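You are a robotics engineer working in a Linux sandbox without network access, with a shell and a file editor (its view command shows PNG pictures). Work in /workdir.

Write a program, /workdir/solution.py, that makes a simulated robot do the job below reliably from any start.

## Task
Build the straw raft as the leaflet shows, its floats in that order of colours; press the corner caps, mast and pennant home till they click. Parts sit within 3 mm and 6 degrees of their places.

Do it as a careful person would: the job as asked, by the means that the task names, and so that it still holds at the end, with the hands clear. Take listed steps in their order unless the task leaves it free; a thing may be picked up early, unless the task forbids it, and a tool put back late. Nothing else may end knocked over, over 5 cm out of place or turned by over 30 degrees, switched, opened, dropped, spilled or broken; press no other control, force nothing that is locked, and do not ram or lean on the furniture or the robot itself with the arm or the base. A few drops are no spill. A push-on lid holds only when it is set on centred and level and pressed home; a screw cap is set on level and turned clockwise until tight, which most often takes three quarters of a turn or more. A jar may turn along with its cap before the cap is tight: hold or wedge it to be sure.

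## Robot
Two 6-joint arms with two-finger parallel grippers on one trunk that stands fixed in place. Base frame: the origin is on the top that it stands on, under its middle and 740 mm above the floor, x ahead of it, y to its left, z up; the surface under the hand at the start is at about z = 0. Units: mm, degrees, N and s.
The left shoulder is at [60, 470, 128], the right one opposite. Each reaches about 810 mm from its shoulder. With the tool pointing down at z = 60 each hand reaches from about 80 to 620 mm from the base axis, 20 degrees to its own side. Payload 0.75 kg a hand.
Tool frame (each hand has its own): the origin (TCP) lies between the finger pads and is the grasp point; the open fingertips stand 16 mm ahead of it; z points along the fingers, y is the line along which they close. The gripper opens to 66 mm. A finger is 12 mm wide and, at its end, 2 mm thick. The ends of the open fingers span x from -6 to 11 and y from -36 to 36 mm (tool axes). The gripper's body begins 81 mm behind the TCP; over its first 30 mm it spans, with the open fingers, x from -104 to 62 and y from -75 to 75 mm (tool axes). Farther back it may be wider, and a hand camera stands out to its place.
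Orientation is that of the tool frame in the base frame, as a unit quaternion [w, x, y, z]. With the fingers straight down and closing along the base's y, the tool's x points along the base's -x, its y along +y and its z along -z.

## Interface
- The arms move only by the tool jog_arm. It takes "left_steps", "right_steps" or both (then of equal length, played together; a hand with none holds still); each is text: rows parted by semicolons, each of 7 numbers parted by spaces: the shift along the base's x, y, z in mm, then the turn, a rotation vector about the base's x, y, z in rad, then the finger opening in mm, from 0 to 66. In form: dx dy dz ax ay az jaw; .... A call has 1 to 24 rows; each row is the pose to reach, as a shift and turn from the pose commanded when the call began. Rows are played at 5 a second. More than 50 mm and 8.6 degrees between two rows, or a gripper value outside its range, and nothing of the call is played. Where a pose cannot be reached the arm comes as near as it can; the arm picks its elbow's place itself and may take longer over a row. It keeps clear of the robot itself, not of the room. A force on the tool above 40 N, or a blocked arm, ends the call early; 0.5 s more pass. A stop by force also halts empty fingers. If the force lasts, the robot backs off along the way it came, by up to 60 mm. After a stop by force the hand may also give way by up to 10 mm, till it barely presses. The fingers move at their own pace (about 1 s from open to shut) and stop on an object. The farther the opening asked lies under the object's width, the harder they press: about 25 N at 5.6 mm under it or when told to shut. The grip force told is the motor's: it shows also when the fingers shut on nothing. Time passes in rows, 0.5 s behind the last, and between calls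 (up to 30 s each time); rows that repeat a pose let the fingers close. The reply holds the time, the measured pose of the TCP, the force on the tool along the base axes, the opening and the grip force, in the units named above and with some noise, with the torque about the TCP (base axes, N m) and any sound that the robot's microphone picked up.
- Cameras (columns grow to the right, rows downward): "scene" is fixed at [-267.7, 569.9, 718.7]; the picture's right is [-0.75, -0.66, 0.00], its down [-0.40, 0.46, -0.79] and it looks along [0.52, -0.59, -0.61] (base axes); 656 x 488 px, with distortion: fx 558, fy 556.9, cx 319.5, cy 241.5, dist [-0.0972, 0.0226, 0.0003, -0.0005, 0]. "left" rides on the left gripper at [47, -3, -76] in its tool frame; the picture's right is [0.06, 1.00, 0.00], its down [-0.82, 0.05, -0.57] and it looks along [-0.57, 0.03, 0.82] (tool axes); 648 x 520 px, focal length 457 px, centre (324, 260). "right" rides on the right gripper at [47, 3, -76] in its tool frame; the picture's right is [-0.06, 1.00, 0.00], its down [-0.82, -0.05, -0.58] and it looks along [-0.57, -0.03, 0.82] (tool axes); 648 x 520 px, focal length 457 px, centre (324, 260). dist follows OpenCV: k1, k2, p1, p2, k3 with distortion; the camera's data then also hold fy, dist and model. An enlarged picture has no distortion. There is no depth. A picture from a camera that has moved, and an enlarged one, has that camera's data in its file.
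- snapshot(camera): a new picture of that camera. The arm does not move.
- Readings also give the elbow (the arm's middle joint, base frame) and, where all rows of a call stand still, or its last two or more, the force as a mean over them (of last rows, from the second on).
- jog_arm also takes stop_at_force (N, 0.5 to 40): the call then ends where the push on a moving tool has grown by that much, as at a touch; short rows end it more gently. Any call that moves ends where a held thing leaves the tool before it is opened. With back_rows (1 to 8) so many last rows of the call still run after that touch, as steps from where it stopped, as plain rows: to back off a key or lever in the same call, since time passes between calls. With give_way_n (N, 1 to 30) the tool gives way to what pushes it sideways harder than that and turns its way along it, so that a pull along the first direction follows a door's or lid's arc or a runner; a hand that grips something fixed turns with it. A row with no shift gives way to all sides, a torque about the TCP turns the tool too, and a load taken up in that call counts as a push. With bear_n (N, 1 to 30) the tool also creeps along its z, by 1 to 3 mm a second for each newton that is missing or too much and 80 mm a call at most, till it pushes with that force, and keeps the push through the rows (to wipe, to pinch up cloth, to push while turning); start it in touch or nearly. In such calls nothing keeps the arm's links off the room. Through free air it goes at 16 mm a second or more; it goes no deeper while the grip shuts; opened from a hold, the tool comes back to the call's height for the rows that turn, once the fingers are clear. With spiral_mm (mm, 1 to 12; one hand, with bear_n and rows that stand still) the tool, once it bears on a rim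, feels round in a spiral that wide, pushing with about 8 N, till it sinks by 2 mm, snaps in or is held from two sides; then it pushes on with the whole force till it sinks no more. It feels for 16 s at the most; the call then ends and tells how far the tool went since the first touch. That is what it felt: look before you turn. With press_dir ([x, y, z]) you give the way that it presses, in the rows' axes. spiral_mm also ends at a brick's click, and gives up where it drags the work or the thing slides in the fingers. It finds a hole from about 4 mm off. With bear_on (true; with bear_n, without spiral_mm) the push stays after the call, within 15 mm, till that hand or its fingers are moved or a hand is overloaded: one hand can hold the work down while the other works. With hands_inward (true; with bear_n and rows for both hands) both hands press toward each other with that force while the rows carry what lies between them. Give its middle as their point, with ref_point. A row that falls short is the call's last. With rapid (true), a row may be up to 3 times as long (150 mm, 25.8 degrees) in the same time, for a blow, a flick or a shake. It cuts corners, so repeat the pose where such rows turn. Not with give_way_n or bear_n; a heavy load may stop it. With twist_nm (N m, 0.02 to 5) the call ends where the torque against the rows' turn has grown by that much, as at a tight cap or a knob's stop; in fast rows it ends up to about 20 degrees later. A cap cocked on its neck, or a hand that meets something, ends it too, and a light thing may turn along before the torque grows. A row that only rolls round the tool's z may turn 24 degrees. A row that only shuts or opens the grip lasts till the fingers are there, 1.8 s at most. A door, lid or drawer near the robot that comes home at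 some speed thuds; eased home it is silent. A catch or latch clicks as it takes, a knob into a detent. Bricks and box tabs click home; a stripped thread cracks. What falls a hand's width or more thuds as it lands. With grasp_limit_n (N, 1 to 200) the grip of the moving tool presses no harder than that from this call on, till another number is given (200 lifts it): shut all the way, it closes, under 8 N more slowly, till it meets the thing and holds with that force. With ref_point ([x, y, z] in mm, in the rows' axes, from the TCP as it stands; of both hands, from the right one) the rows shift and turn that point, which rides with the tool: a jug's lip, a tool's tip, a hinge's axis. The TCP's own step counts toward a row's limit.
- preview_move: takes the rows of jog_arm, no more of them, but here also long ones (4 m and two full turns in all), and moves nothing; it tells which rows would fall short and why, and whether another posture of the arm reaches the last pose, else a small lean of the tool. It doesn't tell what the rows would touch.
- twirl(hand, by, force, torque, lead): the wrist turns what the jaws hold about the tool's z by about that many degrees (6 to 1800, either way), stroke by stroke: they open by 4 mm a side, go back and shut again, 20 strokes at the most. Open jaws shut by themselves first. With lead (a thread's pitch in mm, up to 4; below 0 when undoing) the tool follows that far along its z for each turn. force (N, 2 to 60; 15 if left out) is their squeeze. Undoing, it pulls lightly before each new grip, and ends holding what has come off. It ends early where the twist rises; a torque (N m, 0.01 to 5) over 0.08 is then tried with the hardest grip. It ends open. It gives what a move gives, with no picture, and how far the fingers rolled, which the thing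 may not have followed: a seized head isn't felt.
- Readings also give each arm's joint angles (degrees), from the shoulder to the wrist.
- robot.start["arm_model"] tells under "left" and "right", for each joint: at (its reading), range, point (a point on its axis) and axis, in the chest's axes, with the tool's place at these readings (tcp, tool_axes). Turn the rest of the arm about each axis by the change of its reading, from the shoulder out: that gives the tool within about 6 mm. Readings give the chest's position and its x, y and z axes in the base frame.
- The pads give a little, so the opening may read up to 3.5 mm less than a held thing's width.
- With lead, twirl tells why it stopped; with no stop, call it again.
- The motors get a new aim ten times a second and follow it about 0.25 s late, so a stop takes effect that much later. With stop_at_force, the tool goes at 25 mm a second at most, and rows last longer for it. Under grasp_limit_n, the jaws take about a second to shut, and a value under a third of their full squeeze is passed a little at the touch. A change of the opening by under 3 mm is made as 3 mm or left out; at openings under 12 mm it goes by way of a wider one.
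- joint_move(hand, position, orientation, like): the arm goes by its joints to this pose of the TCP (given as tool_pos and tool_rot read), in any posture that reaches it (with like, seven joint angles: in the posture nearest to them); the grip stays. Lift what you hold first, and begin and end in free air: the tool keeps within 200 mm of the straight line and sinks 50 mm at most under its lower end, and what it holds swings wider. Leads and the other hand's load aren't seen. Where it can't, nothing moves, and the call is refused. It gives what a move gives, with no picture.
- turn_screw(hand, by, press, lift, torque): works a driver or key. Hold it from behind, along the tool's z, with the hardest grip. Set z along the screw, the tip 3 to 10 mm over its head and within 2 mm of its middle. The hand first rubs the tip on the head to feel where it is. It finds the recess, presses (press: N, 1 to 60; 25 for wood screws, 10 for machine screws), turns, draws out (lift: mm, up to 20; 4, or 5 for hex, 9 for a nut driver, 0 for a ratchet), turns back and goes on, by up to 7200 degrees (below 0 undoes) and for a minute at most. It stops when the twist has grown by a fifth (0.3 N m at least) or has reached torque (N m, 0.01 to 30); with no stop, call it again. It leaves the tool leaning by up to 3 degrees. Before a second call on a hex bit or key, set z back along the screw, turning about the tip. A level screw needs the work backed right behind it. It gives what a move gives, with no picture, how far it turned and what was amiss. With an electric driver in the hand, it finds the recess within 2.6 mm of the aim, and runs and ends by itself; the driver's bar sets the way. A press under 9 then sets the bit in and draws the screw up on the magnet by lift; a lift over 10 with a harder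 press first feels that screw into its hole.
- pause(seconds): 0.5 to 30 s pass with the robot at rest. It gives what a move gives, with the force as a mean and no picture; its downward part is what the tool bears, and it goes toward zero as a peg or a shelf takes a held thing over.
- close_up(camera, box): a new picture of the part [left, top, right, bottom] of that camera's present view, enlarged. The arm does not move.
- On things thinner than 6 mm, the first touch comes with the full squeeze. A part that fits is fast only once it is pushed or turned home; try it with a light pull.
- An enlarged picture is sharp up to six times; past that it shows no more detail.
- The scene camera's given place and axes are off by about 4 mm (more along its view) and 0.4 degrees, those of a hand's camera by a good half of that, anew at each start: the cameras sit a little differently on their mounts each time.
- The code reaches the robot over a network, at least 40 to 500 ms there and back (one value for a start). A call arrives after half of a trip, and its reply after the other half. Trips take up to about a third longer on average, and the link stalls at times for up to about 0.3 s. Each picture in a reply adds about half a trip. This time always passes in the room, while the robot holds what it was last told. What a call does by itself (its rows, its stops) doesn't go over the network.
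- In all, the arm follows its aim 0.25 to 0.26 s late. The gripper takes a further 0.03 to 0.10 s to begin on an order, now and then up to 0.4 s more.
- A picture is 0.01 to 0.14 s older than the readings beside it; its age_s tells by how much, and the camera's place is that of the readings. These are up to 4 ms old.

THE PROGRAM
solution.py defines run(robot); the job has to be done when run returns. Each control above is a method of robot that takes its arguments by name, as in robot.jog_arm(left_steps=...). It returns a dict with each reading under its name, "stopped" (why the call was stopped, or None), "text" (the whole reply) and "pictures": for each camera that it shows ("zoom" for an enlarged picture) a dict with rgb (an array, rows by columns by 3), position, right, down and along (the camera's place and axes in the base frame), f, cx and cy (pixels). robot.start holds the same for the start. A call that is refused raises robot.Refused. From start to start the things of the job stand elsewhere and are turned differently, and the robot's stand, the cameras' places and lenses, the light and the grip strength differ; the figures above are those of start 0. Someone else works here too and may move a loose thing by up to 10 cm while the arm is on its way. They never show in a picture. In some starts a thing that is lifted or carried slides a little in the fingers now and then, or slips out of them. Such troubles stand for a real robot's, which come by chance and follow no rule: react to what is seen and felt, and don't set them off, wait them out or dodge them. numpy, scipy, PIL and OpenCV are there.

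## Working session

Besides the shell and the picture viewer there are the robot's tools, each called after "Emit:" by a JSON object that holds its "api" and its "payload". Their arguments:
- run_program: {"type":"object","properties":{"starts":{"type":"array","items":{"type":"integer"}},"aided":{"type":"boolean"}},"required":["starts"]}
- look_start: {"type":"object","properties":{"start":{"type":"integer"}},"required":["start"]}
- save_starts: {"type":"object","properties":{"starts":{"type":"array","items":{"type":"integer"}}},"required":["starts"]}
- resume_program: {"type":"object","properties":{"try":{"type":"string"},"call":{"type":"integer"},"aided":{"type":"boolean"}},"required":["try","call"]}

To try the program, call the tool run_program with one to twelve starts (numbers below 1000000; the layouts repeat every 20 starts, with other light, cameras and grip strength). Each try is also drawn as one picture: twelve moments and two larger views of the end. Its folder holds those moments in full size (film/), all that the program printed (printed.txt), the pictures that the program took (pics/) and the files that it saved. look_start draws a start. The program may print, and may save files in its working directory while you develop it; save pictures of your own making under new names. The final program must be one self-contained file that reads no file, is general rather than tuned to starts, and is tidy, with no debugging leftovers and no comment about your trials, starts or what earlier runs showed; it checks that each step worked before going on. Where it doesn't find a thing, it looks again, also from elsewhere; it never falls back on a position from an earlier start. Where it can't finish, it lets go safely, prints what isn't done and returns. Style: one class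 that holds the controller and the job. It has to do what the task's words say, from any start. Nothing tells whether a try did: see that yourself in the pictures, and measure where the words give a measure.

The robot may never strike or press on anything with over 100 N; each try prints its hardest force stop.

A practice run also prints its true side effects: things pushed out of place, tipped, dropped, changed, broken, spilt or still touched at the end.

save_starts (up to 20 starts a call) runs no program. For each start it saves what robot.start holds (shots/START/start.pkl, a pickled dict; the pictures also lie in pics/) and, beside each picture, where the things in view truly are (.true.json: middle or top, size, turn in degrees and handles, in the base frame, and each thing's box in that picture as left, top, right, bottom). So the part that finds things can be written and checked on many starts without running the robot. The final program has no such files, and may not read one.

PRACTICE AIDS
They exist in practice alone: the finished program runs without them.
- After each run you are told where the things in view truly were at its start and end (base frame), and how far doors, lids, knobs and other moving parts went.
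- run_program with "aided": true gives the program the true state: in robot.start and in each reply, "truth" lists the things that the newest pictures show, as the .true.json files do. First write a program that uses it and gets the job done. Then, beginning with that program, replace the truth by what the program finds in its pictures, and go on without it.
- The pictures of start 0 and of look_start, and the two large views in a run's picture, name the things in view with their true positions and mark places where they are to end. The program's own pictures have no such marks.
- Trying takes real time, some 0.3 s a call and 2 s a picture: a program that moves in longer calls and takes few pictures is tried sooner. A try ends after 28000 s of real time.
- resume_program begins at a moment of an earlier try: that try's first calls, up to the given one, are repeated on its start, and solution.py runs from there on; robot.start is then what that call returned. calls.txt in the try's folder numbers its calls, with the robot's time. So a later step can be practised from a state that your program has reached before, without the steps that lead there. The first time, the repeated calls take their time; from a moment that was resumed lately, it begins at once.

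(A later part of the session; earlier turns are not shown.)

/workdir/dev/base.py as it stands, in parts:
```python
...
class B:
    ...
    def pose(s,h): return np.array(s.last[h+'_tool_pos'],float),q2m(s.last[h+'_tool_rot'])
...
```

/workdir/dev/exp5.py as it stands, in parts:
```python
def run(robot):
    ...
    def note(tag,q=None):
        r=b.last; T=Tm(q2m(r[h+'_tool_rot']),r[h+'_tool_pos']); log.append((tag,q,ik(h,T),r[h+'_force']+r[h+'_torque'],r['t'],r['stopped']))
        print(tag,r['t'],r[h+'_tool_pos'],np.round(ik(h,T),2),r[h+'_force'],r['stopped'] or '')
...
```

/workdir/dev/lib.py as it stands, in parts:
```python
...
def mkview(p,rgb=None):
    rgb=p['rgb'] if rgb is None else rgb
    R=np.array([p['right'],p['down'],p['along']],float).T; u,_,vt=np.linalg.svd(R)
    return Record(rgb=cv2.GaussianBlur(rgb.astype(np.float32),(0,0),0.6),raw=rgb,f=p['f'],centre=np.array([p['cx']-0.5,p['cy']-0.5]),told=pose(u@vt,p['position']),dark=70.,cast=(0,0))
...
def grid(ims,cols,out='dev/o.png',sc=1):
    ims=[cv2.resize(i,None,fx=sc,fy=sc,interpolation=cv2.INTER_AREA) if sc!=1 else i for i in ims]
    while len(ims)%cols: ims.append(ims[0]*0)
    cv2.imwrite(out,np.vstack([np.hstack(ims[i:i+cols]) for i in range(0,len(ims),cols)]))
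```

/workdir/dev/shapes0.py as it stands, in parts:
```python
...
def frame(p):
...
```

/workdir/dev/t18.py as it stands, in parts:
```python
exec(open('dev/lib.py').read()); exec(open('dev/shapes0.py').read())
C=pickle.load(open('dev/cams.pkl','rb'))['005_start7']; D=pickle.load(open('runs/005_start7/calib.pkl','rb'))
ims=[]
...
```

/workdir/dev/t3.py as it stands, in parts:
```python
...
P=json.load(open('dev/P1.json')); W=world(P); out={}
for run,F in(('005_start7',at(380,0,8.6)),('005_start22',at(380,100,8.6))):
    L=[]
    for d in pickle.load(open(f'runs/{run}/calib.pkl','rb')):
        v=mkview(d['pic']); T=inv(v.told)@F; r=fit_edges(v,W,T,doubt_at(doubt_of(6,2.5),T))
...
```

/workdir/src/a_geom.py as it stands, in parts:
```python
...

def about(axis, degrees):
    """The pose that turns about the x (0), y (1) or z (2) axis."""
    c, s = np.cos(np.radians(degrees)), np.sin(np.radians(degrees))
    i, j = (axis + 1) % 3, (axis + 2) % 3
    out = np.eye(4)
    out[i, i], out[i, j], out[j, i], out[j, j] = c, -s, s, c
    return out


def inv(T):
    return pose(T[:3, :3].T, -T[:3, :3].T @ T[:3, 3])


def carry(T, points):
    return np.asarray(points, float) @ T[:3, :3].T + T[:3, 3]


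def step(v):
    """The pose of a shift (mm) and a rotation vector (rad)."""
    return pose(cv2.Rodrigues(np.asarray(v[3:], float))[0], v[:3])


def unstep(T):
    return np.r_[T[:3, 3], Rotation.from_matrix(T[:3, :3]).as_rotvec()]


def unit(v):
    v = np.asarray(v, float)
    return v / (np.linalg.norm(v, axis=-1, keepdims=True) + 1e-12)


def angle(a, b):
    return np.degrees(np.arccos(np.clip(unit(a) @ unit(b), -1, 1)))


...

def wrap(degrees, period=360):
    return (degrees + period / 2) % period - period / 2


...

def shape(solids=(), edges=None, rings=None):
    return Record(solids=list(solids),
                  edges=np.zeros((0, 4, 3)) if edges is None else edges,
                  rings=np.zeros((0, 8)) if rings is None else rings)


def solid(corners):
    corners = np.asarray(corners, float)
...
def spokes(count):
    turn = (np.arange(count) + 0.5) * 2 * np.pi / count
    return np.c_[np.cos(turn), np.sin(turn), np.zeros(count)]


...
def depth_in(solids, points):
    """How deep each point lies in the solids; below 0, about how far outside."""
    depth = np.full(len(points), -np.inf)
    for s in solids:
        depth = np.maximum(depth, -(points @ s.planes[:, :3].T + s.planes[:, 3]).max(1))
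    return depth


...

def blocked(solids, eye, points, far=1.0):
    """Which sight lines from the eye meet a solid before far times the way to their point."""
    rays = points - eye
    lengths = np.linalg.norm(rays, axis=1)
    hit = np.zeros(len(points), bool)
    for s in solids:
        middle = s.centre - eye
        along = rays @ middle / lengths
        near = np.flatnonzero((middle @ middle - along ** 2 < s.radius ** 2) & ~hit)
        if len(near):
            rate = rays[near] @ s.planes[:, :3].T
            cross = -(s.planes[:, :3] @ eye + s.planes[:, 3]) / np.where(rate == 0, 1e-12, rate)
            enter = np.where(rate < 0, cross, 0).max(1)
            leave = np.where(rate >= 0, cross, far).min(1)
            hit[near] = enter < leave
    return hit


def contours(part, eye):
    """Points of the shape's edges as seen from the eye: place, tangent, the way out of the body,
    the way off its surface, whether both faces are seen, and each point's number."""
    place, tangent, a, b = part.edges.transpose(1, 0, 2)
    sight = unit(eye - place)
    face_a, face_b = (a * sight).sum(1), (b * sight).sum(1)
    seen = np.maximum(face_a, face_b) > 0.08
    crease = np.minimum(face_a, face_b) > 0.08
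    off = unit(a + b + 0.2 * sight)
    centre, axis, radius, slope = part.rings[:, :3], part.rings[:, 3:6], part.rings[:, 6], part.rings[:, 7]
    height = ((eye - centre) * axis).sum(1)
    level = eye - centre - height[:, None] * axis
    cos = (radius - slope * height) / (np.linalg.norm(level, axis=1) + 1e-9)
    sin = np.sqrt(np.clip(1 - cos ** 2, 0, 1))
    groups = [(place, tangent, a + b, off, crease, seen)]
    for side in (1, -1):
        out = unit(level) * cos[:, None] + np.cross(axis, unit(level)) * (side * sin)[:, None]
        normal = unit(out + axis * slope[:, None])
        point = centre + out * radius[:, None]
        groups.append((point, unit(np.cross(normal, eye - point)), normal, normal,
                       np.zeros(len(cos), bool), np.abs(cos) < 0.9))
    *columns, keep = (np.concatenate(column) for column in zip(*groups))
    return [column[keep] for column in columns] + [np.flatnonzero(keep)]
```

```bash
cd /workdir && cat dev/t12.py dev/t13.py | cut -c1-260; cat dev/exp2.py | cut -c1-220 | head -40
```

```text
exec(open('dev/lib.py').read()); exec(open('dev/shapes0.py').read()); exec(open('dev/ba.py').read()); exec(open('dev/shapes1.py').read())
P={**json.load(open('dev/P1.json')),**P2}
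D=pickle.load(open('runs/006_start22/exp2.pkl','rb'))['data']; cams=pickle.load(open('dev/cams2.pkl','rb'))
W=world2(P); ims=[]
for i in [1,2,4,6,7,10,11,12,17,18,19,20,22,23,26,27,28,29,31,13]:
    v=mkview(D[i]['pic']); s=edge_samples(v,W,cams[i],()); im=draw(v,s)[::-1,::-1].copy(); cv2.putText(im,str(i),(8,40),0,1.3,(0,255,255),3); ims.append(im)
grid(ims,5,sc=.6)
exec(open('dev/lib.py').read()); exec(open('dev/shapes0.py').read()); exec(open('dev/ba.py').read()); exec(open('dev/shapes1.py').read())
P={**json.load(open('dev/P1.json')),**P2}
P.update(so_x=25,bo_x=-45,ms_z=22,m_c0=28,m_c1=32,m_z=151,ring_R=14.5,ring_r=5,ms_r=11.5)
D=pickle.load(open('runs/006_start22/exp2.pkl','rb'))['data']; cams=pickle.load(open('dev/cams2.pkl','rb'))
idx=[1,2,4,6,7,10,11,12,17,18,19,20,22,23,26,27,28,29,31,13,25,16]
V=[mkview(D[i]['pic']) for i in idx]
groups=[(0,1,2),(3,),(4,5),(6,),(7,),(8,)]
frees=['cap_r cap_h cap_c cap_m c1x c1y c2x c2y c3x c3y','ring_R ring_r ring_x ring_y','ms_x ms_y ms_r ms_z m_r m_z m_c m_c0 m_c1 m_cr m_tx m_ty','s_x s_y s_r s_h s_b s_w s_t s_z0 s_z1','p_x p_y p_r p_h p_c p_l p_z0 p_z1 p_zt p_t','so_x so_r so_z so_cr bo_x bo
ims=[None]*len(V)
for g,fr in zip(groups,frees):
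    wf=lambda P:[world2(P)[k] for k in g]
    use=[n for n,i in enumerate(idx) if len(edge_samples(V[n],wf(P),cams[i],()).place)>20]
    Ts=[cams[idx[n]] for n in use]
    for dd in (1.5,.7,.4,.4):
        Ts=[cams[idx[n]] for n in use]
        P=ba([V[n] for n in use],Ts,P,fr.split(),wf,iters=2,doubt=doubt_of(dd,.05),dark=False,sig=3)
    for n in use: ims[n]=draw(V[n],V[n].res.samples,ims[n])
json.dump(P,open('dev/P2.json','w'))
grid([im[::-1,::-1] for im in ims if im is not None][:20],5,sc=.6)
VIEWS=[('right',(385,-168,28),0,0,230,[((345,-168,32),22),((405,-168,32),22),((340,-235,30),32),((435,-230,54),70)]),
 ('right',(250,-154,20),0,0,190,[((250,-154,21),35),((190,-148,9),22),((242,-231,18),22)]),
 ('right',(350,-235,90),0,20,260,[((340,-235,150),22),((340,-235,30),32),((435,-230,54),70),((435,-230,95),22)]),
 ('right',(385,-200,40),80,5,290,[((345,-168,32),22),((405,-168,32),22),((340,-235,30),32),((435,-230,54),70),((372,-328,6),35),((340,-235,150),22)]),
 ('right',(250,-180,20),70,5,250,[((250,-154,21),35),((242,-231,18),22)]),
 ('right',(385,-230,40),-75,-5,300,[((345,-168,32),22),((405,-168,32),22),((340,-235,30),32),((435,-230,54),70),((372,-328,6),35)]),
 ('left',(200,340,10),0,-10,190,[((194,352,9),22),((252,290,18),30)]),
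 ('left',(200,44,10),0,-10,190,[((195,44,9),22)]),
 ('left',(200,44,10),-70,0,190,[((195,44,9),22)])]
def run(robot):
    b=B(robot); data=[]; mot=[]
    def rd(r): return {k:v for k,v in r.items() if k not in('pictures','truth')}
    def keep(tag,h,r): data.append(dict(tag=tag,h=h,read=rd(b.last),pic=list(r['pictures'].values())[0]))
    for h in('left','right'): b.cmd[h][1]=DOWN
    b.jgo('left',ik('left',Tm(DOWN,[250,300,260])))
    for h,tgt,yaw,pitch,dist,zs in VIEWS:
        p,R,q=b.aim(h,tgt,yaw,pitch,dist)
        up=ik(h,Tm(b.cmd[h][1],[*b.cmd[h][0][:2],230])); b.jgo(h,up,0); b.jgo(h,ik(h,Tm(R,[p[0],p[1],230])),0); b.jgo(h,q)
        keep('wide',h,robot.snapshot(camera=h))
        for P,half in zs: keep('zoom',h,b.zoom_at(h,P,half+5))
    b.jgo('left',ik('left',Tm(DOWN,[200,200,200])))
    b.jgo('right',ik('right',Tm(b.cmd['right'][1],[*b.cmd['right'][0][:2],260])))
    b.jgo('right',ik('right',Tm(DOWN,[100,-200,200])))
    for jaw in (66,44,22,0):
        b.go('right',jaw=jaw,hold=5); keep('finger','right',robot.snapshot(camera='right'))
    b.go('right',jaw=40,hold=5)
    for yaw in (90,0):
        b.jgo('right',ik('right',Tm(Rz(yaw)@DOWN,[200,-120,130])))
        b.jgo('left',b.aim('left',(200,-120,170),-90,45,270)[2]); keep('body','left',robot.snapshot(camera='left'))
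        keep('bodyz','left',b.zoom_at('left',(200,-120,140),55))
    b.jgo('right',ik('right',Tm(DOWN,[200,-250,260])))
    rng=np.random.default_rng(0)
    for p,R in(([300,100,130],DOWN),([420,60,130],Rz(-90)@DOWN)):
        q0=ik('left',Tm(R,p)); b.jgo('left',q0); mot.append((q0,rd(b.last),'go'))
        ph=rng.uniform(0,1,6); per=np.array([30,36,42,33,39,27]); amp=np.array([1,1,1,1.8,1.8,1.8])
        for k in range(55):
            q=q0+amp*(4*np.abs((k/per+ph)%1-.5)-1); b.jgo('left',q,0); mot.append((q,rd(b.last),'step'))
            if k%18==5: mot.append((q,rd(robot.pause(seconds=3)),'pause'))
        for k in range(20):
            q=q0+amp*rng.uniform(-1.3,1.3,6); b.jgo('left',q,0); mot.append((q,rd(b.last),'rand'))
```

```bash
cd /workdir && cat > dev/t22.py <<'E'
exec(open('dev/lib.py').read())
D=pickle.load(open('runs/006_start22/exp2.pkl','rb'))['data']
ims=[]
for i,d in enumerate(D):
    if i in (0,1,2,4,6,7,8,13,18,26,28,29,30,31,32,33,34,35,36,37):
        im=d['pic']['rgb'][::-1,::-1,::-1].copy(); im=cv2.resize(im,(648,520)); cv2.putText(im,str(i),(8,40),0,1.3,(0,255,255),3); ims.append(im)
grid(ims,5,sc=.6)
from scipy.spatial.transform import Rotation as R
for run in('005_start7','005_start22'):
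    C=pickle.load(open(f'runs/{run}/calib.pkl','rb'))
    for h in('left','right'):
        M=[]
        for d in C:
            if d['h']!=h: continue
            q=d['read'][h+'_tool_rot']; T=pose(R.from_quat([*q[1:],q[0]]).as_matrix(),d['read'][h+'_tool_pos'])
            M.append(inv(T)@mkview(d['pic']).told)
        E=np.array([unstep(inv(M[0])@m) for m in M])*[1,1,1,57.3,57.3,57.3]; print(run,h,E.std(0),np.abs(E-E.mean(0)).max(0)); print(np.round(np.mean(M,0)[:3].ravel(),4).tolist())
E
python3 dev/t22.py
```

```text
005_start7 left [0.53 0.38 0.17 0.08 0.07 0.05] [0.88 0.82 0.51 0.17 0.18 0.12]
[0.0604, -0.8167, -0.5739, 47.3464, 0.9982, 0.0492, 0.035, -2.8485, -0.0003, -0.575, 0.8182, -75.9355]
005_start7 right [0.7  0.59 0.2  0.07 0.07 0.06] [1.15 1.34 0.38 0.15 0.22 0.18]
[-0.0593, -0.8169, -0.5737, 47.2176, 0.9982, -0.0486, -0.034, 2.9164, -0.0001, -0.5747, 0.8183, -75.7481]
005_start22 left [0.41 0.47 0.2  0.06 0.06 0.06] [0.78 0.93 0.6  0.14 0.16 0.12]
[0.0589, -0.8171, -0.5735, 47.0038, 0.9983, 0.0482, 0.0338, -2.5884, -0.0, -0.5745, 0.8185, -75.8783]
005_start22 right [0.51 0.6  0.24 0.07 0.06 0.06] [1.09 1.24 0.54 0.15 0.13 0.14]
[-0.0609, -0.8168, -0.5737, 46.9328, 0.9981, -0.0499, -0.035, 2.996, -0.0, -0.5748, 0.8183, -75.9736]
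```

View /workdir/dev/o.png

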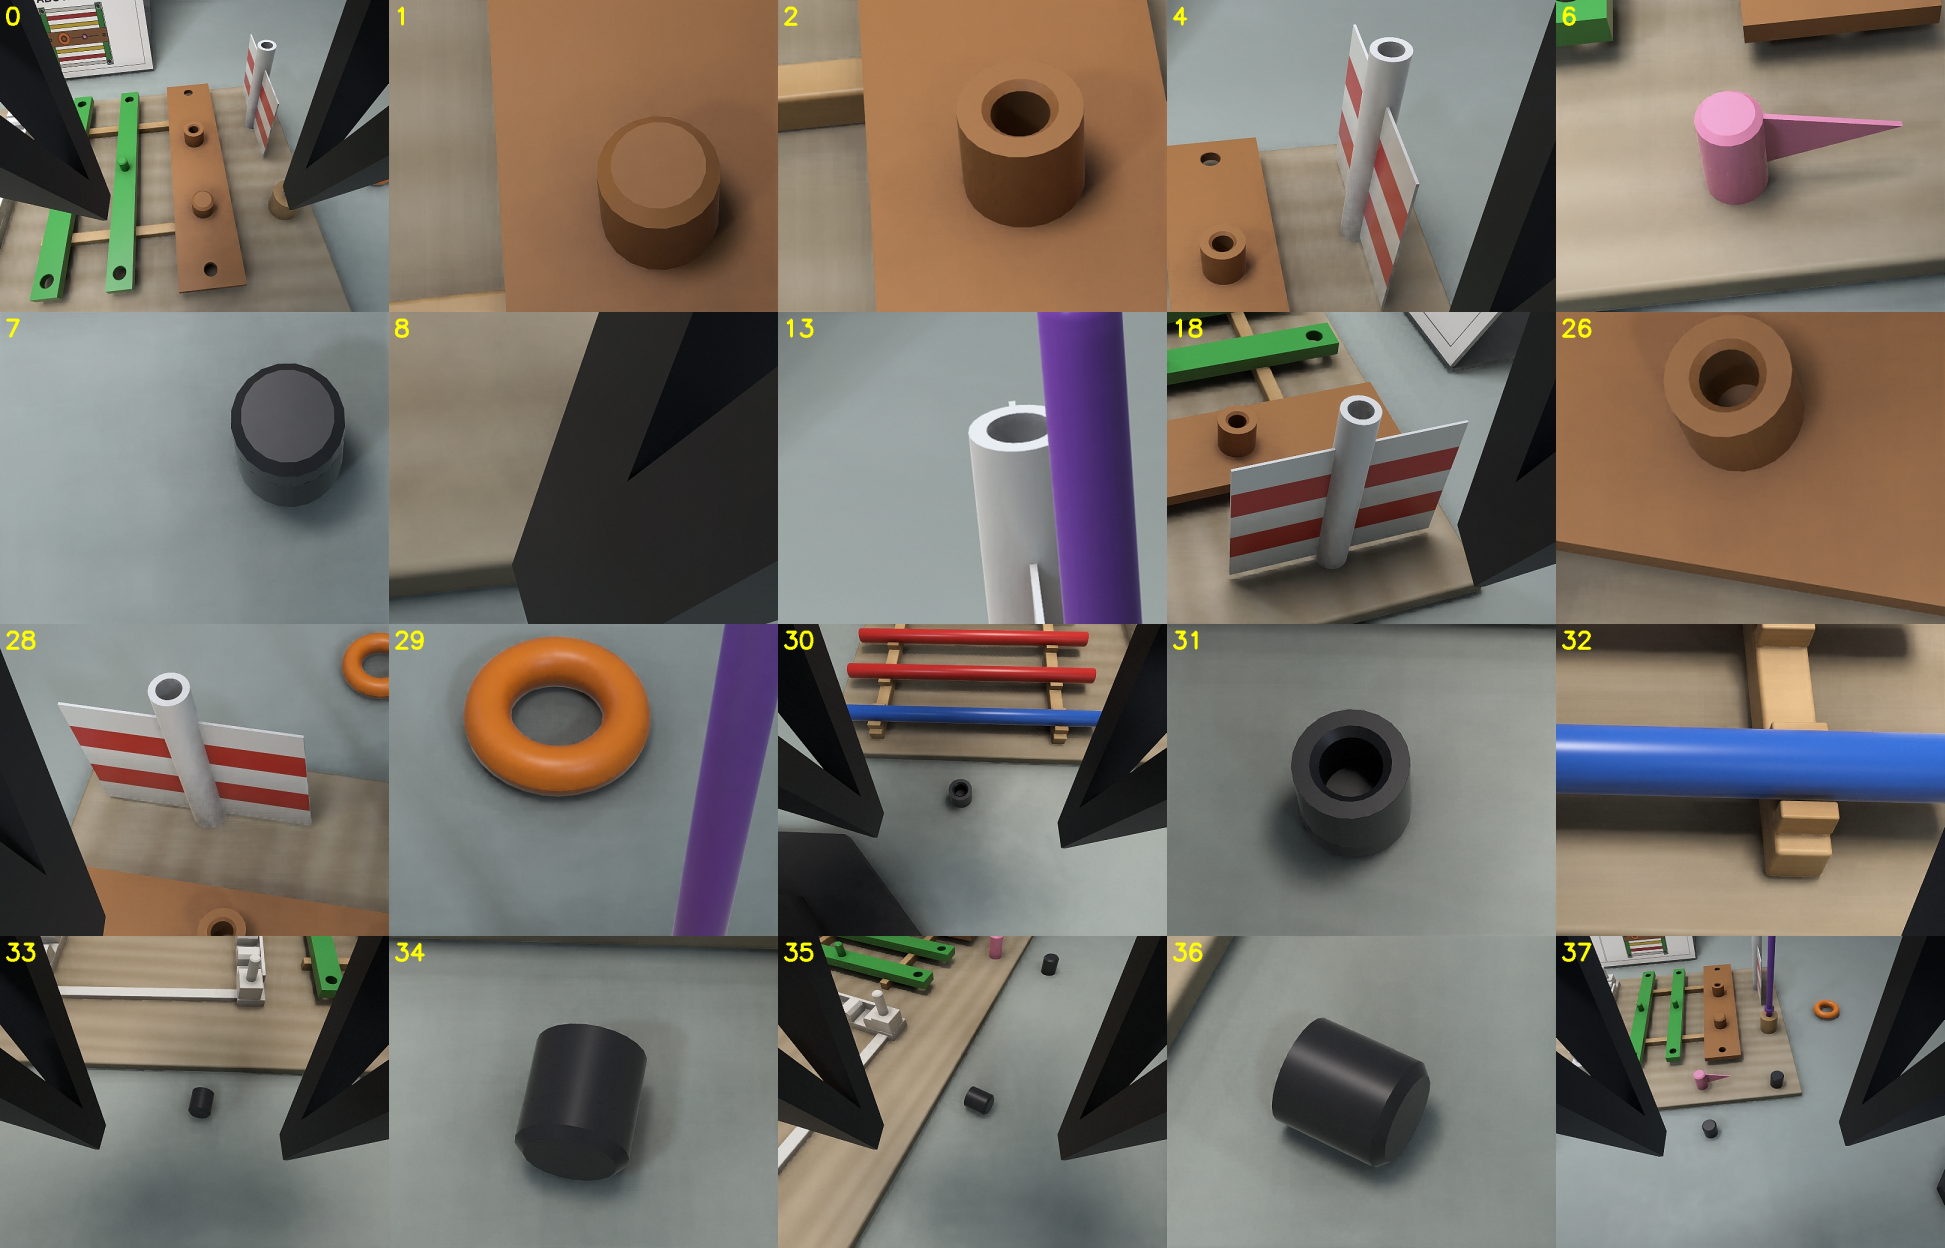

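```bash
cd /workdir && cp src/b_vision.py dev/b_vision_old.py && cat > src/0_head.py <<'E'
"""Builds the straw raft with two arms.

The hand cameras find each part by its colour and measure it by fitting the edges of its shape. One Kalman filter
holds the places of all things together with the errors of both arms. One hand carries a part while the other
hand's camera watches it against its seat; the part is then eased in by the readings, and checked afterwards.
Units: mm, degrees, N.
"""
from itertools import product
from types import SimpleNamespace as Record

import cv2
import numpy as np
from scipy.optimize import linear_sum_assignment
from scipy.spatial import ConvexHull
from scipy.spatial.distance import cdist
from scipy.spatial.transform import Rotation

UP = np.array([0.0, 0.0, 1.0])
E
python3 - <<'E'
s=open('/workdir/src/a_geom.py').read()
s=s.replace('''def about(axis, degrees):
    """The pose that turns about the x (0), y (1) or z (2) axis."""
    c, s = np.cos(np.radians(degrees)), np.sin(np.radians(degrees))
    i, j = (axis + 1) % 3, (axis + 2) % 3
    out = np.eye(4)
    out[i, i], out[i, j], out[j, i], out[j, j] = c, -s, s, c
    return out
''','''def about(axis, degrees):
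    """The pose (or poses) that turns about the x (0), y (1) or z (2) axis."""
    c, s = np.cos(np.radians(degrees)), np.sin(np.radians(degrees))
    i, j = (axis + 1) % 3, (axis + 2) % 3
    out = np.zeros(np.shape(c) + (4, 4)) + np.eye(4)
    out[..., i, i], out[..., i, j], out[..., j, i], out[..., j, j] = c, -s, s, c
    return out
''')
s=s.replace('''def carry(T, points):
    return np.asarray(points, float) @ T[:3, :3].T + T[:3, 3]
''','''def carry(T, points):
    """Points moved by a pose, or by each of many poses."""
    shift = T[:3, 3] if T.ndim == 2 else T[..., None, :3, 3]
    return np.asarray(points, float) @ np.swapaxes(T[..., :3, :3], -1, -2) + shift
''')
s=s.replace('''def wrap(degrees, period=360):
    return (degrees + period / 2) % period - period / 2
''','''def doubt_of(shift, degrees):
    """A pose's covariance from its likely errors along and about its own axes."""
    return np.diag(np.r_[np.broadcast_to(shift, 3), np.radians(np.broadcast_to(degrees, 3))] ** 2)


def adjoint(T):
    """Turns a small step of the frame T into the same step of T's parent frame."""
    turn, out = T[:3, :3], np.zeros((6, 6))
    out[:3, :3] = out[3:, 3:] = turn
    out[:3, 3:] = np.cross(T[:3, 3], turn.T).T
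    return out


def doubt_at(doubt, T):
    """The covariance that a frame's doubt brings to the frame T fixed in it."""
    shift = adjoint(inv(T))
    return shift @ doubt @ shift.T
''')
s=s.replace('''def shape(solids=(), edges=None, rings=None):
    return Record(solids=list(solids),
                  edges=np.zeros((0, 4, 3)) if edges is None else edges,
                  rings=np.zeros((0, 8)) if rings is None else rings)
''','''def shape(solids=(), edges=None, rings=None):
    return Record(solids=list(solids),
                  centres=np.array([s.centre for s in solids]).reshape(-1, 3),
                  radii=np.array([s.radius for s in solids]),
                  edges=np.zeros((0, 4, 3)) if edges is None else edges,
                  rings=np.zeros((0, 8)) if rings is None else rings)
''')
a=s.index('def blocked('); b=s.index('def contours(')
s=s[:a]+'''def skin(part, spacing):
    """Points on the shape's surface, about that far apart."""
    points = []
    for s in part.solids:
        for a, b, c in s.corners[s.hull.simplices]:
            count = int(np.linalg.norm([b - a, c - a, c - b], axis=1).max() / spacing * 2) + 1
            i, j = np.nonzero(np.add.outer(*[np.arange(count + 1)] * 2) <= count)
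            points.append(a + np.outer(i, b - a) / count + np.outer(j, c - a) / count)
    points = np.vstack([s.corners for s in part.solids] + points)
    points = points[depth_in(part.solids, points) < 0.1]
    return points[np.unique(np.rint(points / spacing), axis=0, return_index=True)[1]]


def blocked(part, eye, points, far=1.0):
    """Which sight lines from the eye meet the shape before far times the way to their point."""
    rays, middles = points - eye, part.centres - eye
    passing = (middles ** 2).sum(1) - part.radii ** 2 < np.maximum(unit(rays) @ middles.T, 0) ** 2
    hit = np.zeros(len(points), bool)
    for number in np.flatnonzero(passing.any(0)):
        planes, near = part.solids[number].planes, passing[:, number] & ~hit
        rate = rays[near] @ planes[:, :3].T
        cross = -(planes[:, :3] @ eye + planes[:, 3]) / np.where(rate == 0, 1e-12, rate)
        hit[near] = np.where(rate < 0, cross, 0).max(1) < np.where(rate >= 0, cross, far).min(1)
    return hit


'''+s[b:]
open('/workdir/src/a_geom.py','w').write(s)
E
cat > src/b_vision.py <<'E'
# ---------------------------------------------------------------- pictures
# A colour is a stretch in the plane of log(red / green) and log(blue / green), measured from the board's wood,
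# which takes out the camera's cast. Hiders are (shape, pose in the camera's frame, whether it is black).

COLOURS = {
    "white": ((-0.16, 0.16), (-0.06, 0.17)), "wood": ((-0.02, 0.03), (0.09, -0.14)),
    "brown": ((0.21, -0.13), (0.42, -0.42)), "orange": ((0.42, -0.55), (0.85, -1.20)),
    "yellow": ((0.03, -0.65), (0.08, -1.60)), "red": ((0.75, 0.03), (1.50, 0.10)),
    "green": ((-0.38, -0.12), (-0.90, -0.65)), "blue": ((-0.40, 0.60), (-0.85, 0.95)),
    "purple": ((0.22, 0.62), (0.48, 1.05)), "pink": ((0.22, 0.32), (0.55, 0.38)),
}


def tint(rgb):
    light = np.log(rgb + 6)
    return light[..., 0] - light[..., 1], light[..., 2] - light[..., 1]


def likeness(view, rgb, colour):
    """How surely each pixel has that colour, from 0 to 1."""
    light = rgb.max(-1) / view.wood.max()
    a, b = (own - wood for own, wood in zip(tint(rgb), tint(view.wood)))
    if colour == "black":
        return np.clip((0.68 - light) / 0.25, 0, 1) * np.clip((0.42 - np.hypot(a + 0.1, b - 0.25)) / 0.15, 0, 1)
    apart = {}
    for name, ((a0, b0), (a1, b1)) in COLOURS.items():
        t = np.clip(((a - a0) * (a1 - a0) + (b - b0) * (b1 - b0)) / ((a1 - a0) ** 2 + (b1 - b0) ** 2), 0, 1)
        apart[name] = np.hypot(a - a0 - t * (a1 - a0), b - b0 - t * (b1 - b0))
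    own = apart.pop(colour)
    sure = np.clip(0.5 + (np.min(list(apart.values()), axis=0) - own) / 0.1, 0, 1)
    return sure * np.clip((light - (0.3 if colour == "white" else 0.08)) / 0.15, 0, 1)


def project(view, points):
    """Pixels of points given in the camera's frame."""
    return points[..., :2] / np.maximum(points[..., 2:], 1e-3) * view.f + view.centre


def sight_lines(view, pixels):
    return np.c_[(pixels - view.centre) / view.f, np.ones(len(pixels))]


def in_picture(view, points, margin=4):
    pixels = project(view, points)
    return (points[..., 2] > 15) & np.all((pixels > margin) & (pixels < view.size - margin), axis=-1)


def read(image, pixels):
    """The image's values at those pixels."""
    u, v = np.moveaxis(np.clip(pixels + 0.5, 0, np.array(image.shape[1::-1]) - 1).astype(int), -1, 0)
    return image[v, u]


def hidden(hiders, points, black=False):
    """Which points (in the camera's frame) are hidden; a black thing is also lost before another black one."""
    lost = np.zeros(len(points), bool)
    for part, T, is_black in hiders:
        back = inv(T)
        lost[~lost] = blocked(part, back[:3, 3], carry(back, points[~lost]), 9.0 if black and is_black else 0.99)
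    return lost


def silhouette(view, hiders):
    """The pixels that these shapes cover, with a margin."""
    mask = np.zeros(view.rgb.shape[:2], np.uint8)
    for part, T, _ in hiders:
        for s in part.solids:
            corners = carry(T, s.corners)
            if corners[:, 2].max() > 15:
                corners[:, 2] = np.maximum(corners[:, 2], 5)
                cv2.fillConvexPoly(mask, cv2.convexHull(np.rint(project(view, corners)).astype(np.int32)), 1)
    return cv2.dilate(mask, np.ones((7, 7))) > 0


def edge_samples(view, kind, T, hiders):
    """The edge points that the view should show of a thing whose pose in the camera's frame is T."""
    eye, columns = inv(T)[:3, 3], []
    for number, (part, colour) in enumerate(kind.parts):
        place, tangent, out, off, crease = contours(part, eye)
        keep = in_picture(view, carry(T, place))
        keep &= np.linalg.norm(np.cross(tangent, unit(place - eye)), axis=1) > 0.25
        keep[keep] = ~blocked(kind.body, eye, (place + 0.4 * off)[keep])
        place, tangent, out, crease = (column[keep] for column in (place, tangent, out, crease))
        across = unit(np.cross(tangent, place - eye))
        across *= np.where((across * out).sum(1) < 0, -1, 1)[:, None]
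        seen = carry(T, place)
        beside = across * (2.5 * seen[:, 2:] / view.f)
        sides = carry(T, np.vstack([place + 1.5 * beside, place - 1.5 * beside]))
        keep = ~hidden(hiders, sides, colour == "black").reshape(2, -1).any(0)
        inner = crease | blocked(part, eye, place + beside, 9.0)
        normal = unit((across @ T[:3, :3].T)[:, :2])
        columns.append([c[keep] for c in (place, project(view, seen), normal, inner, np.full(len(place), number))])
    place, pixel, normal, inner, owner = (np.concatenate(column) for column in zip(*columns))
    return Record(place=place, pixel=pixel, normal=normal, inner=inner, owner=owner)


def edge_scores(view, kind, samples, reach):
    """Along each sample's normal: the contrast, and how well each spot passes for that edge."""
    offsets = np.arange(-reach - 4, reach + 5)
    tangent = samples.normal[:, ::-1] * (1, -1)
    profile = 0
    for side in (-1.2, 0, 1.2):
        spots = (samples.pixel + side * tangent)[:, None] + offsets[:, None] * samples.normal[:, None]
        profile = profile + cv2.remap(view.rgb, spots.astype(np.float32), None, cv2.INTER_LINEAR,
                                      borderMode=cv2.BORDER_REPLICATE) / 3
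    contrast = np.linalg.norm(profile[:, 4:-2] - profile[:, 2:-4], axis=2)
    level = np.linalg.norm(profile, axis=2) + 1
    suits = np.zeros(contrast.shape)
    for number, (_, colour) in enumerate(kind.parts):
        mine = samples.owner == number
        like = likeness(view, profile[mine], colour)
        inside, outside = np.maximum(like[:, :-6], like[:, 1:-5]), np.minimum(like[:, 6:], like[:, 5:-1])
        brighter = np.log(level[mine, :-6] / level[mine, 6:]) * {"white": 1, "black": -0.4}.get(colour, 0)
        suits[mine] = np.where(samples.inner[mine, None], 0.6 * np.maximum(inside, outside),
                               inside * (1 - 0.85 * outside * np.clip(1 - brighter / 0.2, 0, 1)))
    strength = contrast / (4 + 0.07 * level[:, 3:-3])
    return contrast, suits * strength ** 2 / (1 + strength ** 2)


def edge_peaks(contrast, score, reach):
    """The best three edges along each normal: offsets in pixels, and scores."""
    before, here, after = contrast[:, :-2], contrast[:, 1:-1], contrast[:, 2:]
    peak = (here > before) & (here >= after)
    offset = np.arange(-reach, reach + 1) + 0.5 * (after - before) / np.maximum(2 * here - before - after, 1e-6)
    score = score[:, 1:-1] * peak
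    best = np.argsort(-score, axis=1)[:, :3]
    score = np.take_along_axis(score, best, 1)
    return np.where(score > 0, np.take_along_axis(offset, best, 1), 0), score


def edge_rates(view, samples, T):
    """How far each sample has gone along its normal at pose T, and its rates for a step of T."""
    seen = carry(T, samples.place)
    gone = ((project(view, seen) - samples.pixel) * samples.normal).sum(1)
    pull = np.c_[samples.normal, -(samples.normal * seen[:, :2]).sum(1) / seen[:, 2]] * (view.f / seen[:, 2:])
    pull = pull @ T[:3, :3]
    return gone, np.c_[pull, np.cross(samples.place, pull)]


def edge_weights(view, samples, share):
    """The samples' weight matrix as a diagonal less one rank: an outline may look a little swollen as a whole."""
    weight = share / ((0.45 + 0.15 * view.zoom) ** 2 * max(1.0, share.sum() / 40))
    outline = weight * ~samples.inner
    return weight, outline / np.sqrt(outline.sum() + 1 / (0.3 + 0.1 * view.zoom) ** 2)


def best_step(score, rates, strayed, root, reach, dice):
    """A random search for the step that lays the most samples on edges."""
    some = slice(None, None, len(rates) // 400 + 1)
    score, rates = score[some].astype(np.float32), rates[some]
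    rows, centre, spread = np.arange(len(rates)), np.zeros(6), np.eye(6)
    spread *= min(1.2, reach / 2 / np.percentile(np.linalg.norm(rates @ root, axis=1), 80))
    origin = np.linalg.solve(root, strayed)
    for blur in (reach / 7, reach / 10, reach / 14, reach / 20, reach / 30):
        soft = cv2.GaussianBlur(cv2.dilate(score, np.ones((1, 2 * int(blur) + 1))), (0, 1), max(blur, 0.7))
        soft[:, [0, -1]] = 0
        tries = centre + np.vstack([np.zeros(6), dice.normal(size=(700, 6))]) @ spread.T
        columns = np.clip(np.rint(tries @ (rates @ root).T).astype(int) + reach + 1, 0, score.shape[1] - 1)
        worth = soft[rows, columns].mean(1) - 0.004 * ((tries + origin) ** 2).sum(1)
        elite = tries[np.argsort(-worth)[:25]]
        centre = elite[0]
        spread = np.linalg.cholesky((elite - centre).T @ (elite - centre) / 25 + 0.02 * spread @ spread.T)
    return root @ centre


def fit_edges(view, kind, expected, doubt, hiders):
    """Fits a thing's pose (in the camera's frame; doubt is its covariance) to the edges in the picture. Gives the
    pose, what the picture tells of it (an information matrix) and how well the edges match; None if too few show."""
    firmness, root, dice = np.linalg.inv(doubt), np.linalg.cholesky(doubt), np.random.default_rng(0)
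    T, reach = expected, None
    for _ in range(7):
        samples = edge_samples(view, kind, T, hiders)
        if len(samples.place) < 12:
            return None
        rates = edge_rates(view, samples, T)[1]
        if reach is None:
            reach = int(np.clip(2.5 * np.percentile(np.linalg.norm(rates @ root, axis=1), 80), 4, 60))
        contrast, score = edge_scores(view, kind, samples, reach)
        if reach > 6:
            T = T @ step(best_step(score, rates, unstep(inv(expected) @ T), root, reach, dice))
            reach = reach // 2 if reach > 14 else 5
            continue
        offset, score = edge_peaks(contrast, score, reach)
        for width in np.array([2.5, 1.8, 1.2, 0.9, 0.9]) * view.zoom ** 0.3:
            gone, rates = edge_rates(view, samples, T)
            miss = offset - gone[:, None]
            share = score / (1 + (miss / width) ** 2) ** 2
            best = share.argmax(1)[:, None]
            miss, share = np.take_along_axis(miss, best, 1)[:, 0], np.take_along_axis(share, best, 1)[:, 0]
            weight, swell = edge_weights(view, samples, share)
            weighted = rates.T * weight - np.outer(rates.T @ swell, swell)
            info = weighted @ rates
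            T = T @ step(np.linalg.solve(info + firmness, weighted @ miss - firmness @ unstep(inv(expected) @ T)))
        if np.percentile(np.abs(gone), 90) < 1.0:
            break
    met = (np.abs(miss) < 1.7 * width) & (share > 0.1)
    outline = ~samples.inner if (~samples.inner).sum() >= 8 else np.ones(len(met), bool)
    return Record(pose=T, info=info, match=met[outline].mean(), worth=share.mean(), samples=samples, share=share)


def darker_pit(view, kind, T):
    """Above 0 if the thing's hole looks dark where this pose puts it, below 0 if it doesn't."""
    if kind.pit is None or angle(-(T @ kind.pit)[:3, 3], (T @ kind.pit)[:3, 2]) > 72:
        return 0.0
    hole, face = (np.percentile(read(view.rgb, project(view, carry(T @ kind.pit, spokes(16) * radius))).sum(1), rank)
                  for radius, rank in ((3.0, 30), (6.8, 50)))
    return float(np.clip(0.72 - hole / face, -0.2, 0.2))


def guesses(view, kind, rest, camera, like, blob, level, dice):
    """The pose, resting on the level that the function gives, that best lays the thing on a blob of pixels."""
    probes = carry(rest, kind.probes)
    turns = about(2, dice.uniform(0, 360, 2500))
    held = carry(turns, probes)[np.arange(len(turns)), dice.integers(len(probes), size=len(turns))]
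    rays = sight_lines(view, blob[dice.integers(len(blob), size=len(turns))]) @ camera[:3, :3].T
    rays[:, 2] = np.minimum(rays[:, 2], -0.05)
    poses, size = turns, np.ptp(probes[:, :2], axis=0).max()
    for _ in range(2):
        along = (level(poses @ rest) + held[:, 2] - camera[2, 3]) / rays[:, 2]
        poses[:, :2, 3] = (camera[:3, 3] + rays * along[:, None] - held)[:, :2]
    for spread in (5.0, 2.5, 1.2, 0):
        poses[:, 2, 3] = level(poses @ rest)
        seen = carry(inv(camera) @ poses, probes)
        cover = np.where(in_picture(view, seen), read(like, project(view, seen)), 0.3).mean(1)
        best = np.argsort(-cover)[:20]
        if not spread:
            return poses[best[0]] @ rest, cover[best[0]]
        nudges = about(2, dice.normal(0, spread * 115 / size, (30, 20)))
        nudges[..., :2, 3] = dice.normal(0, spread, (30, 20, 2))
        nudges[0] = np.eye(4)
        poses = (poses[best] @ nudges).reshape(-1, 4, 4)
E
python3 - <<'E'
s=open('/workdir/src/a_geom.py').read()
s=s.replace('''the way off its surface, whether both faces are seen, and each point's number."""''','''the way off its surface, and whether both faces are seen."""''')
s=s.replace("return [column[keep] for column in columns] + [np.flatnonzero(keep)]","return [column[keep] for column in columns]")
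open('/workdir/src/a_geom.py','w').write(s)
E
cat dev/t16.py dev/t17.py | cut -c1-400; cat dev/P1.json | tr -d '\n' | cut -c1-1400
```

```text
exec(open('dev/lib.py').read())
FR={**{s:(380,0) for s in range(20)},**{s:(280,0) for s in(1,5,6,16)},**{s:(380,100) for s in(2,11,13,18)},**{s:(330,50) for s in(14,17,19)}}
def proj(p,P):
    R=np.array([p['right'],p['down'],p['along']],float); K=np.array([[p['f'],0,p['cx']],[0,p['fy'],p['cy']],[0,0,1]])
    return cv2.projectPoints((np.array(P,float)-p['position'])@R.T,np.zeros(3),np.zeros(3),K,np.array(p['dist']))[0][:,0]
L=eval(sys.argv[1]); ims=[]
for s in range(20):
    p=pickle.load(open(f'shots/{s}/start.pkl','rb'))['pictures']['scene']; im=p['rgb'][:,:,::-1].copy(); fx,fy=FR[s]
    x0,y0,y1,x1,z1=L
    for Q in ([(x0,y0,5),(x0,y1,5),(x1,y1,z1),(x1,y0,z1)],[(-155,-360,9),(115,-360,9),(115,360,9),(-155,360,9)]):
        cv2.polylines(im,[proj(p,np.array(Q)+[fx,fy,0]).astype(np.int32)],True,(0,0,255),1)
    cv2.polylines(im,[proj(p,[(0,0,z) for z in range(0,500,50)]).astype(np.int32)],False,(0,255,255),1)
    cv2.putText(im,str(s),(8,40),0,1.3,(0,255,255),3); ims.append(cv2.resize(im,(656,488)))
grid(ims,5,sc=.6)
exec(open('dev/t16.py').read().split("L=eval")[0])
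S=[pickle.load(open(f'shots/{s}/start.pkl','rb'))['pictures']['scene'] for s in range(20)]
from scipy.optimize import differential_evolution
ims=[]
for s,p in enumerate(S):
    g=np.log(cv2.GaussianBlur(p['rgb'].astype(np.float32).mean(2),(0,0),1.0)+10)
    def quad(L): return carry(at(FR[s][0]+L[0],FR[s][1]+L[1],0)@about(2,L[2]),[(0,-210,5),(0,210,5),(149,210,266),(149,-210,266)])
    def score(L):
        Q=quad(L); c=Q.mean(0)
        t=np.linspace(0.02,.98,25)[:,None]; P=np.vstack([Q[i]+(Q[(i+1)%4]-Q[i])*t for i in range(4)]); n=np.repeat([unit(c-(Q[i]+Q[(i+1)%4])/2) for i in range(4)],25,0)
        f=lambda X:cv2.remap(g,proj(p,X).astype(np.float32)[None],None,cv2.INTER_LINEAR)[0]
        return -np.clip(f(P+5*n)-f(P-5*n),0,.3).mean()
    r=differential_evolution(score,[(110,200),(-70,70),(-10,10)],popsize=15,maxiter=40,seed=0); print(s,r.x,round(r.fun,2))
    im=p['rgb'][:,:,::-1].copy(); cv2.polylines(im,[proj(p,quad(r.x)).astype(np.int32)],True,(0,0,255),1); ims.append(cv2.resize(im,(656,488)))
grid(ims,5,sc=.6)
{"rail_y0": 82.11518710266905, "rail_y1": 103.99668999542396, "rail_x": 97.06922377293307, "rail_z": 8.14787473053862, "blk_x0": 79.04968825833751, "blk_x1": 96.83615566787195, "blk_y0": 82.15050540337454, "blk_y1": 99.77558984179993, "blk_z": 20.86977049859486, "pin_x": 87.01223362531314, "pin_y": 91.00332111264592, "pin_r": 3.9026494124590747, "pin_z": 40.07426591338371, "pin_c": 0.7990793290953078, "pitch": 26.00468782761363, "tooth_w": 6.537039616514121, "tooth_top": 4.600258188439871, "tooth_zs": 15.324716330717813, "tooth_z": 18.609191669999333, "tooth_y0": 81.99881652862348, "tooth_y1": 99.85396787200214, "wall_x": 77.6797884821681, "wall_y0": 101.2410633898441, "wall_z": 16.32515589518129, "cr_x0": 82.17131703037069, "cr_x1": 91.85984403754112, "cr_z":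 5.16594173788436, "b_x0": -154.37284138389978, "b_x1": 114.0531654123283, "b_y": 360, "b_z": -11.637956259521753, "fl_x": -127.50810432104045, "fl_p": 43, "fl_y": 249.60070837125303, "fl_z": 14.555319041536501, "fl_r": 5.826918890098112, "fl_l": 99.62678357237718, "bar_w": 9.043078635350508, "bar_l": 98.00078065260199, "bar_t": 7.939097729906362, "bar_hx": 86.97721403574553, "bar_hr": 4.464667635070789, "peg_r": 3.960876364638759, "peg_z": 20.02093120198338, "peg_c": 1.0220614842330156, "bar_x": 4.959727359007535, "bar_y": -154.99742433539257, "bar_z": 8.62046764776747, "tooth_pw": 0, "dk_l": 102.99531301244306, "dk_w": 2
```

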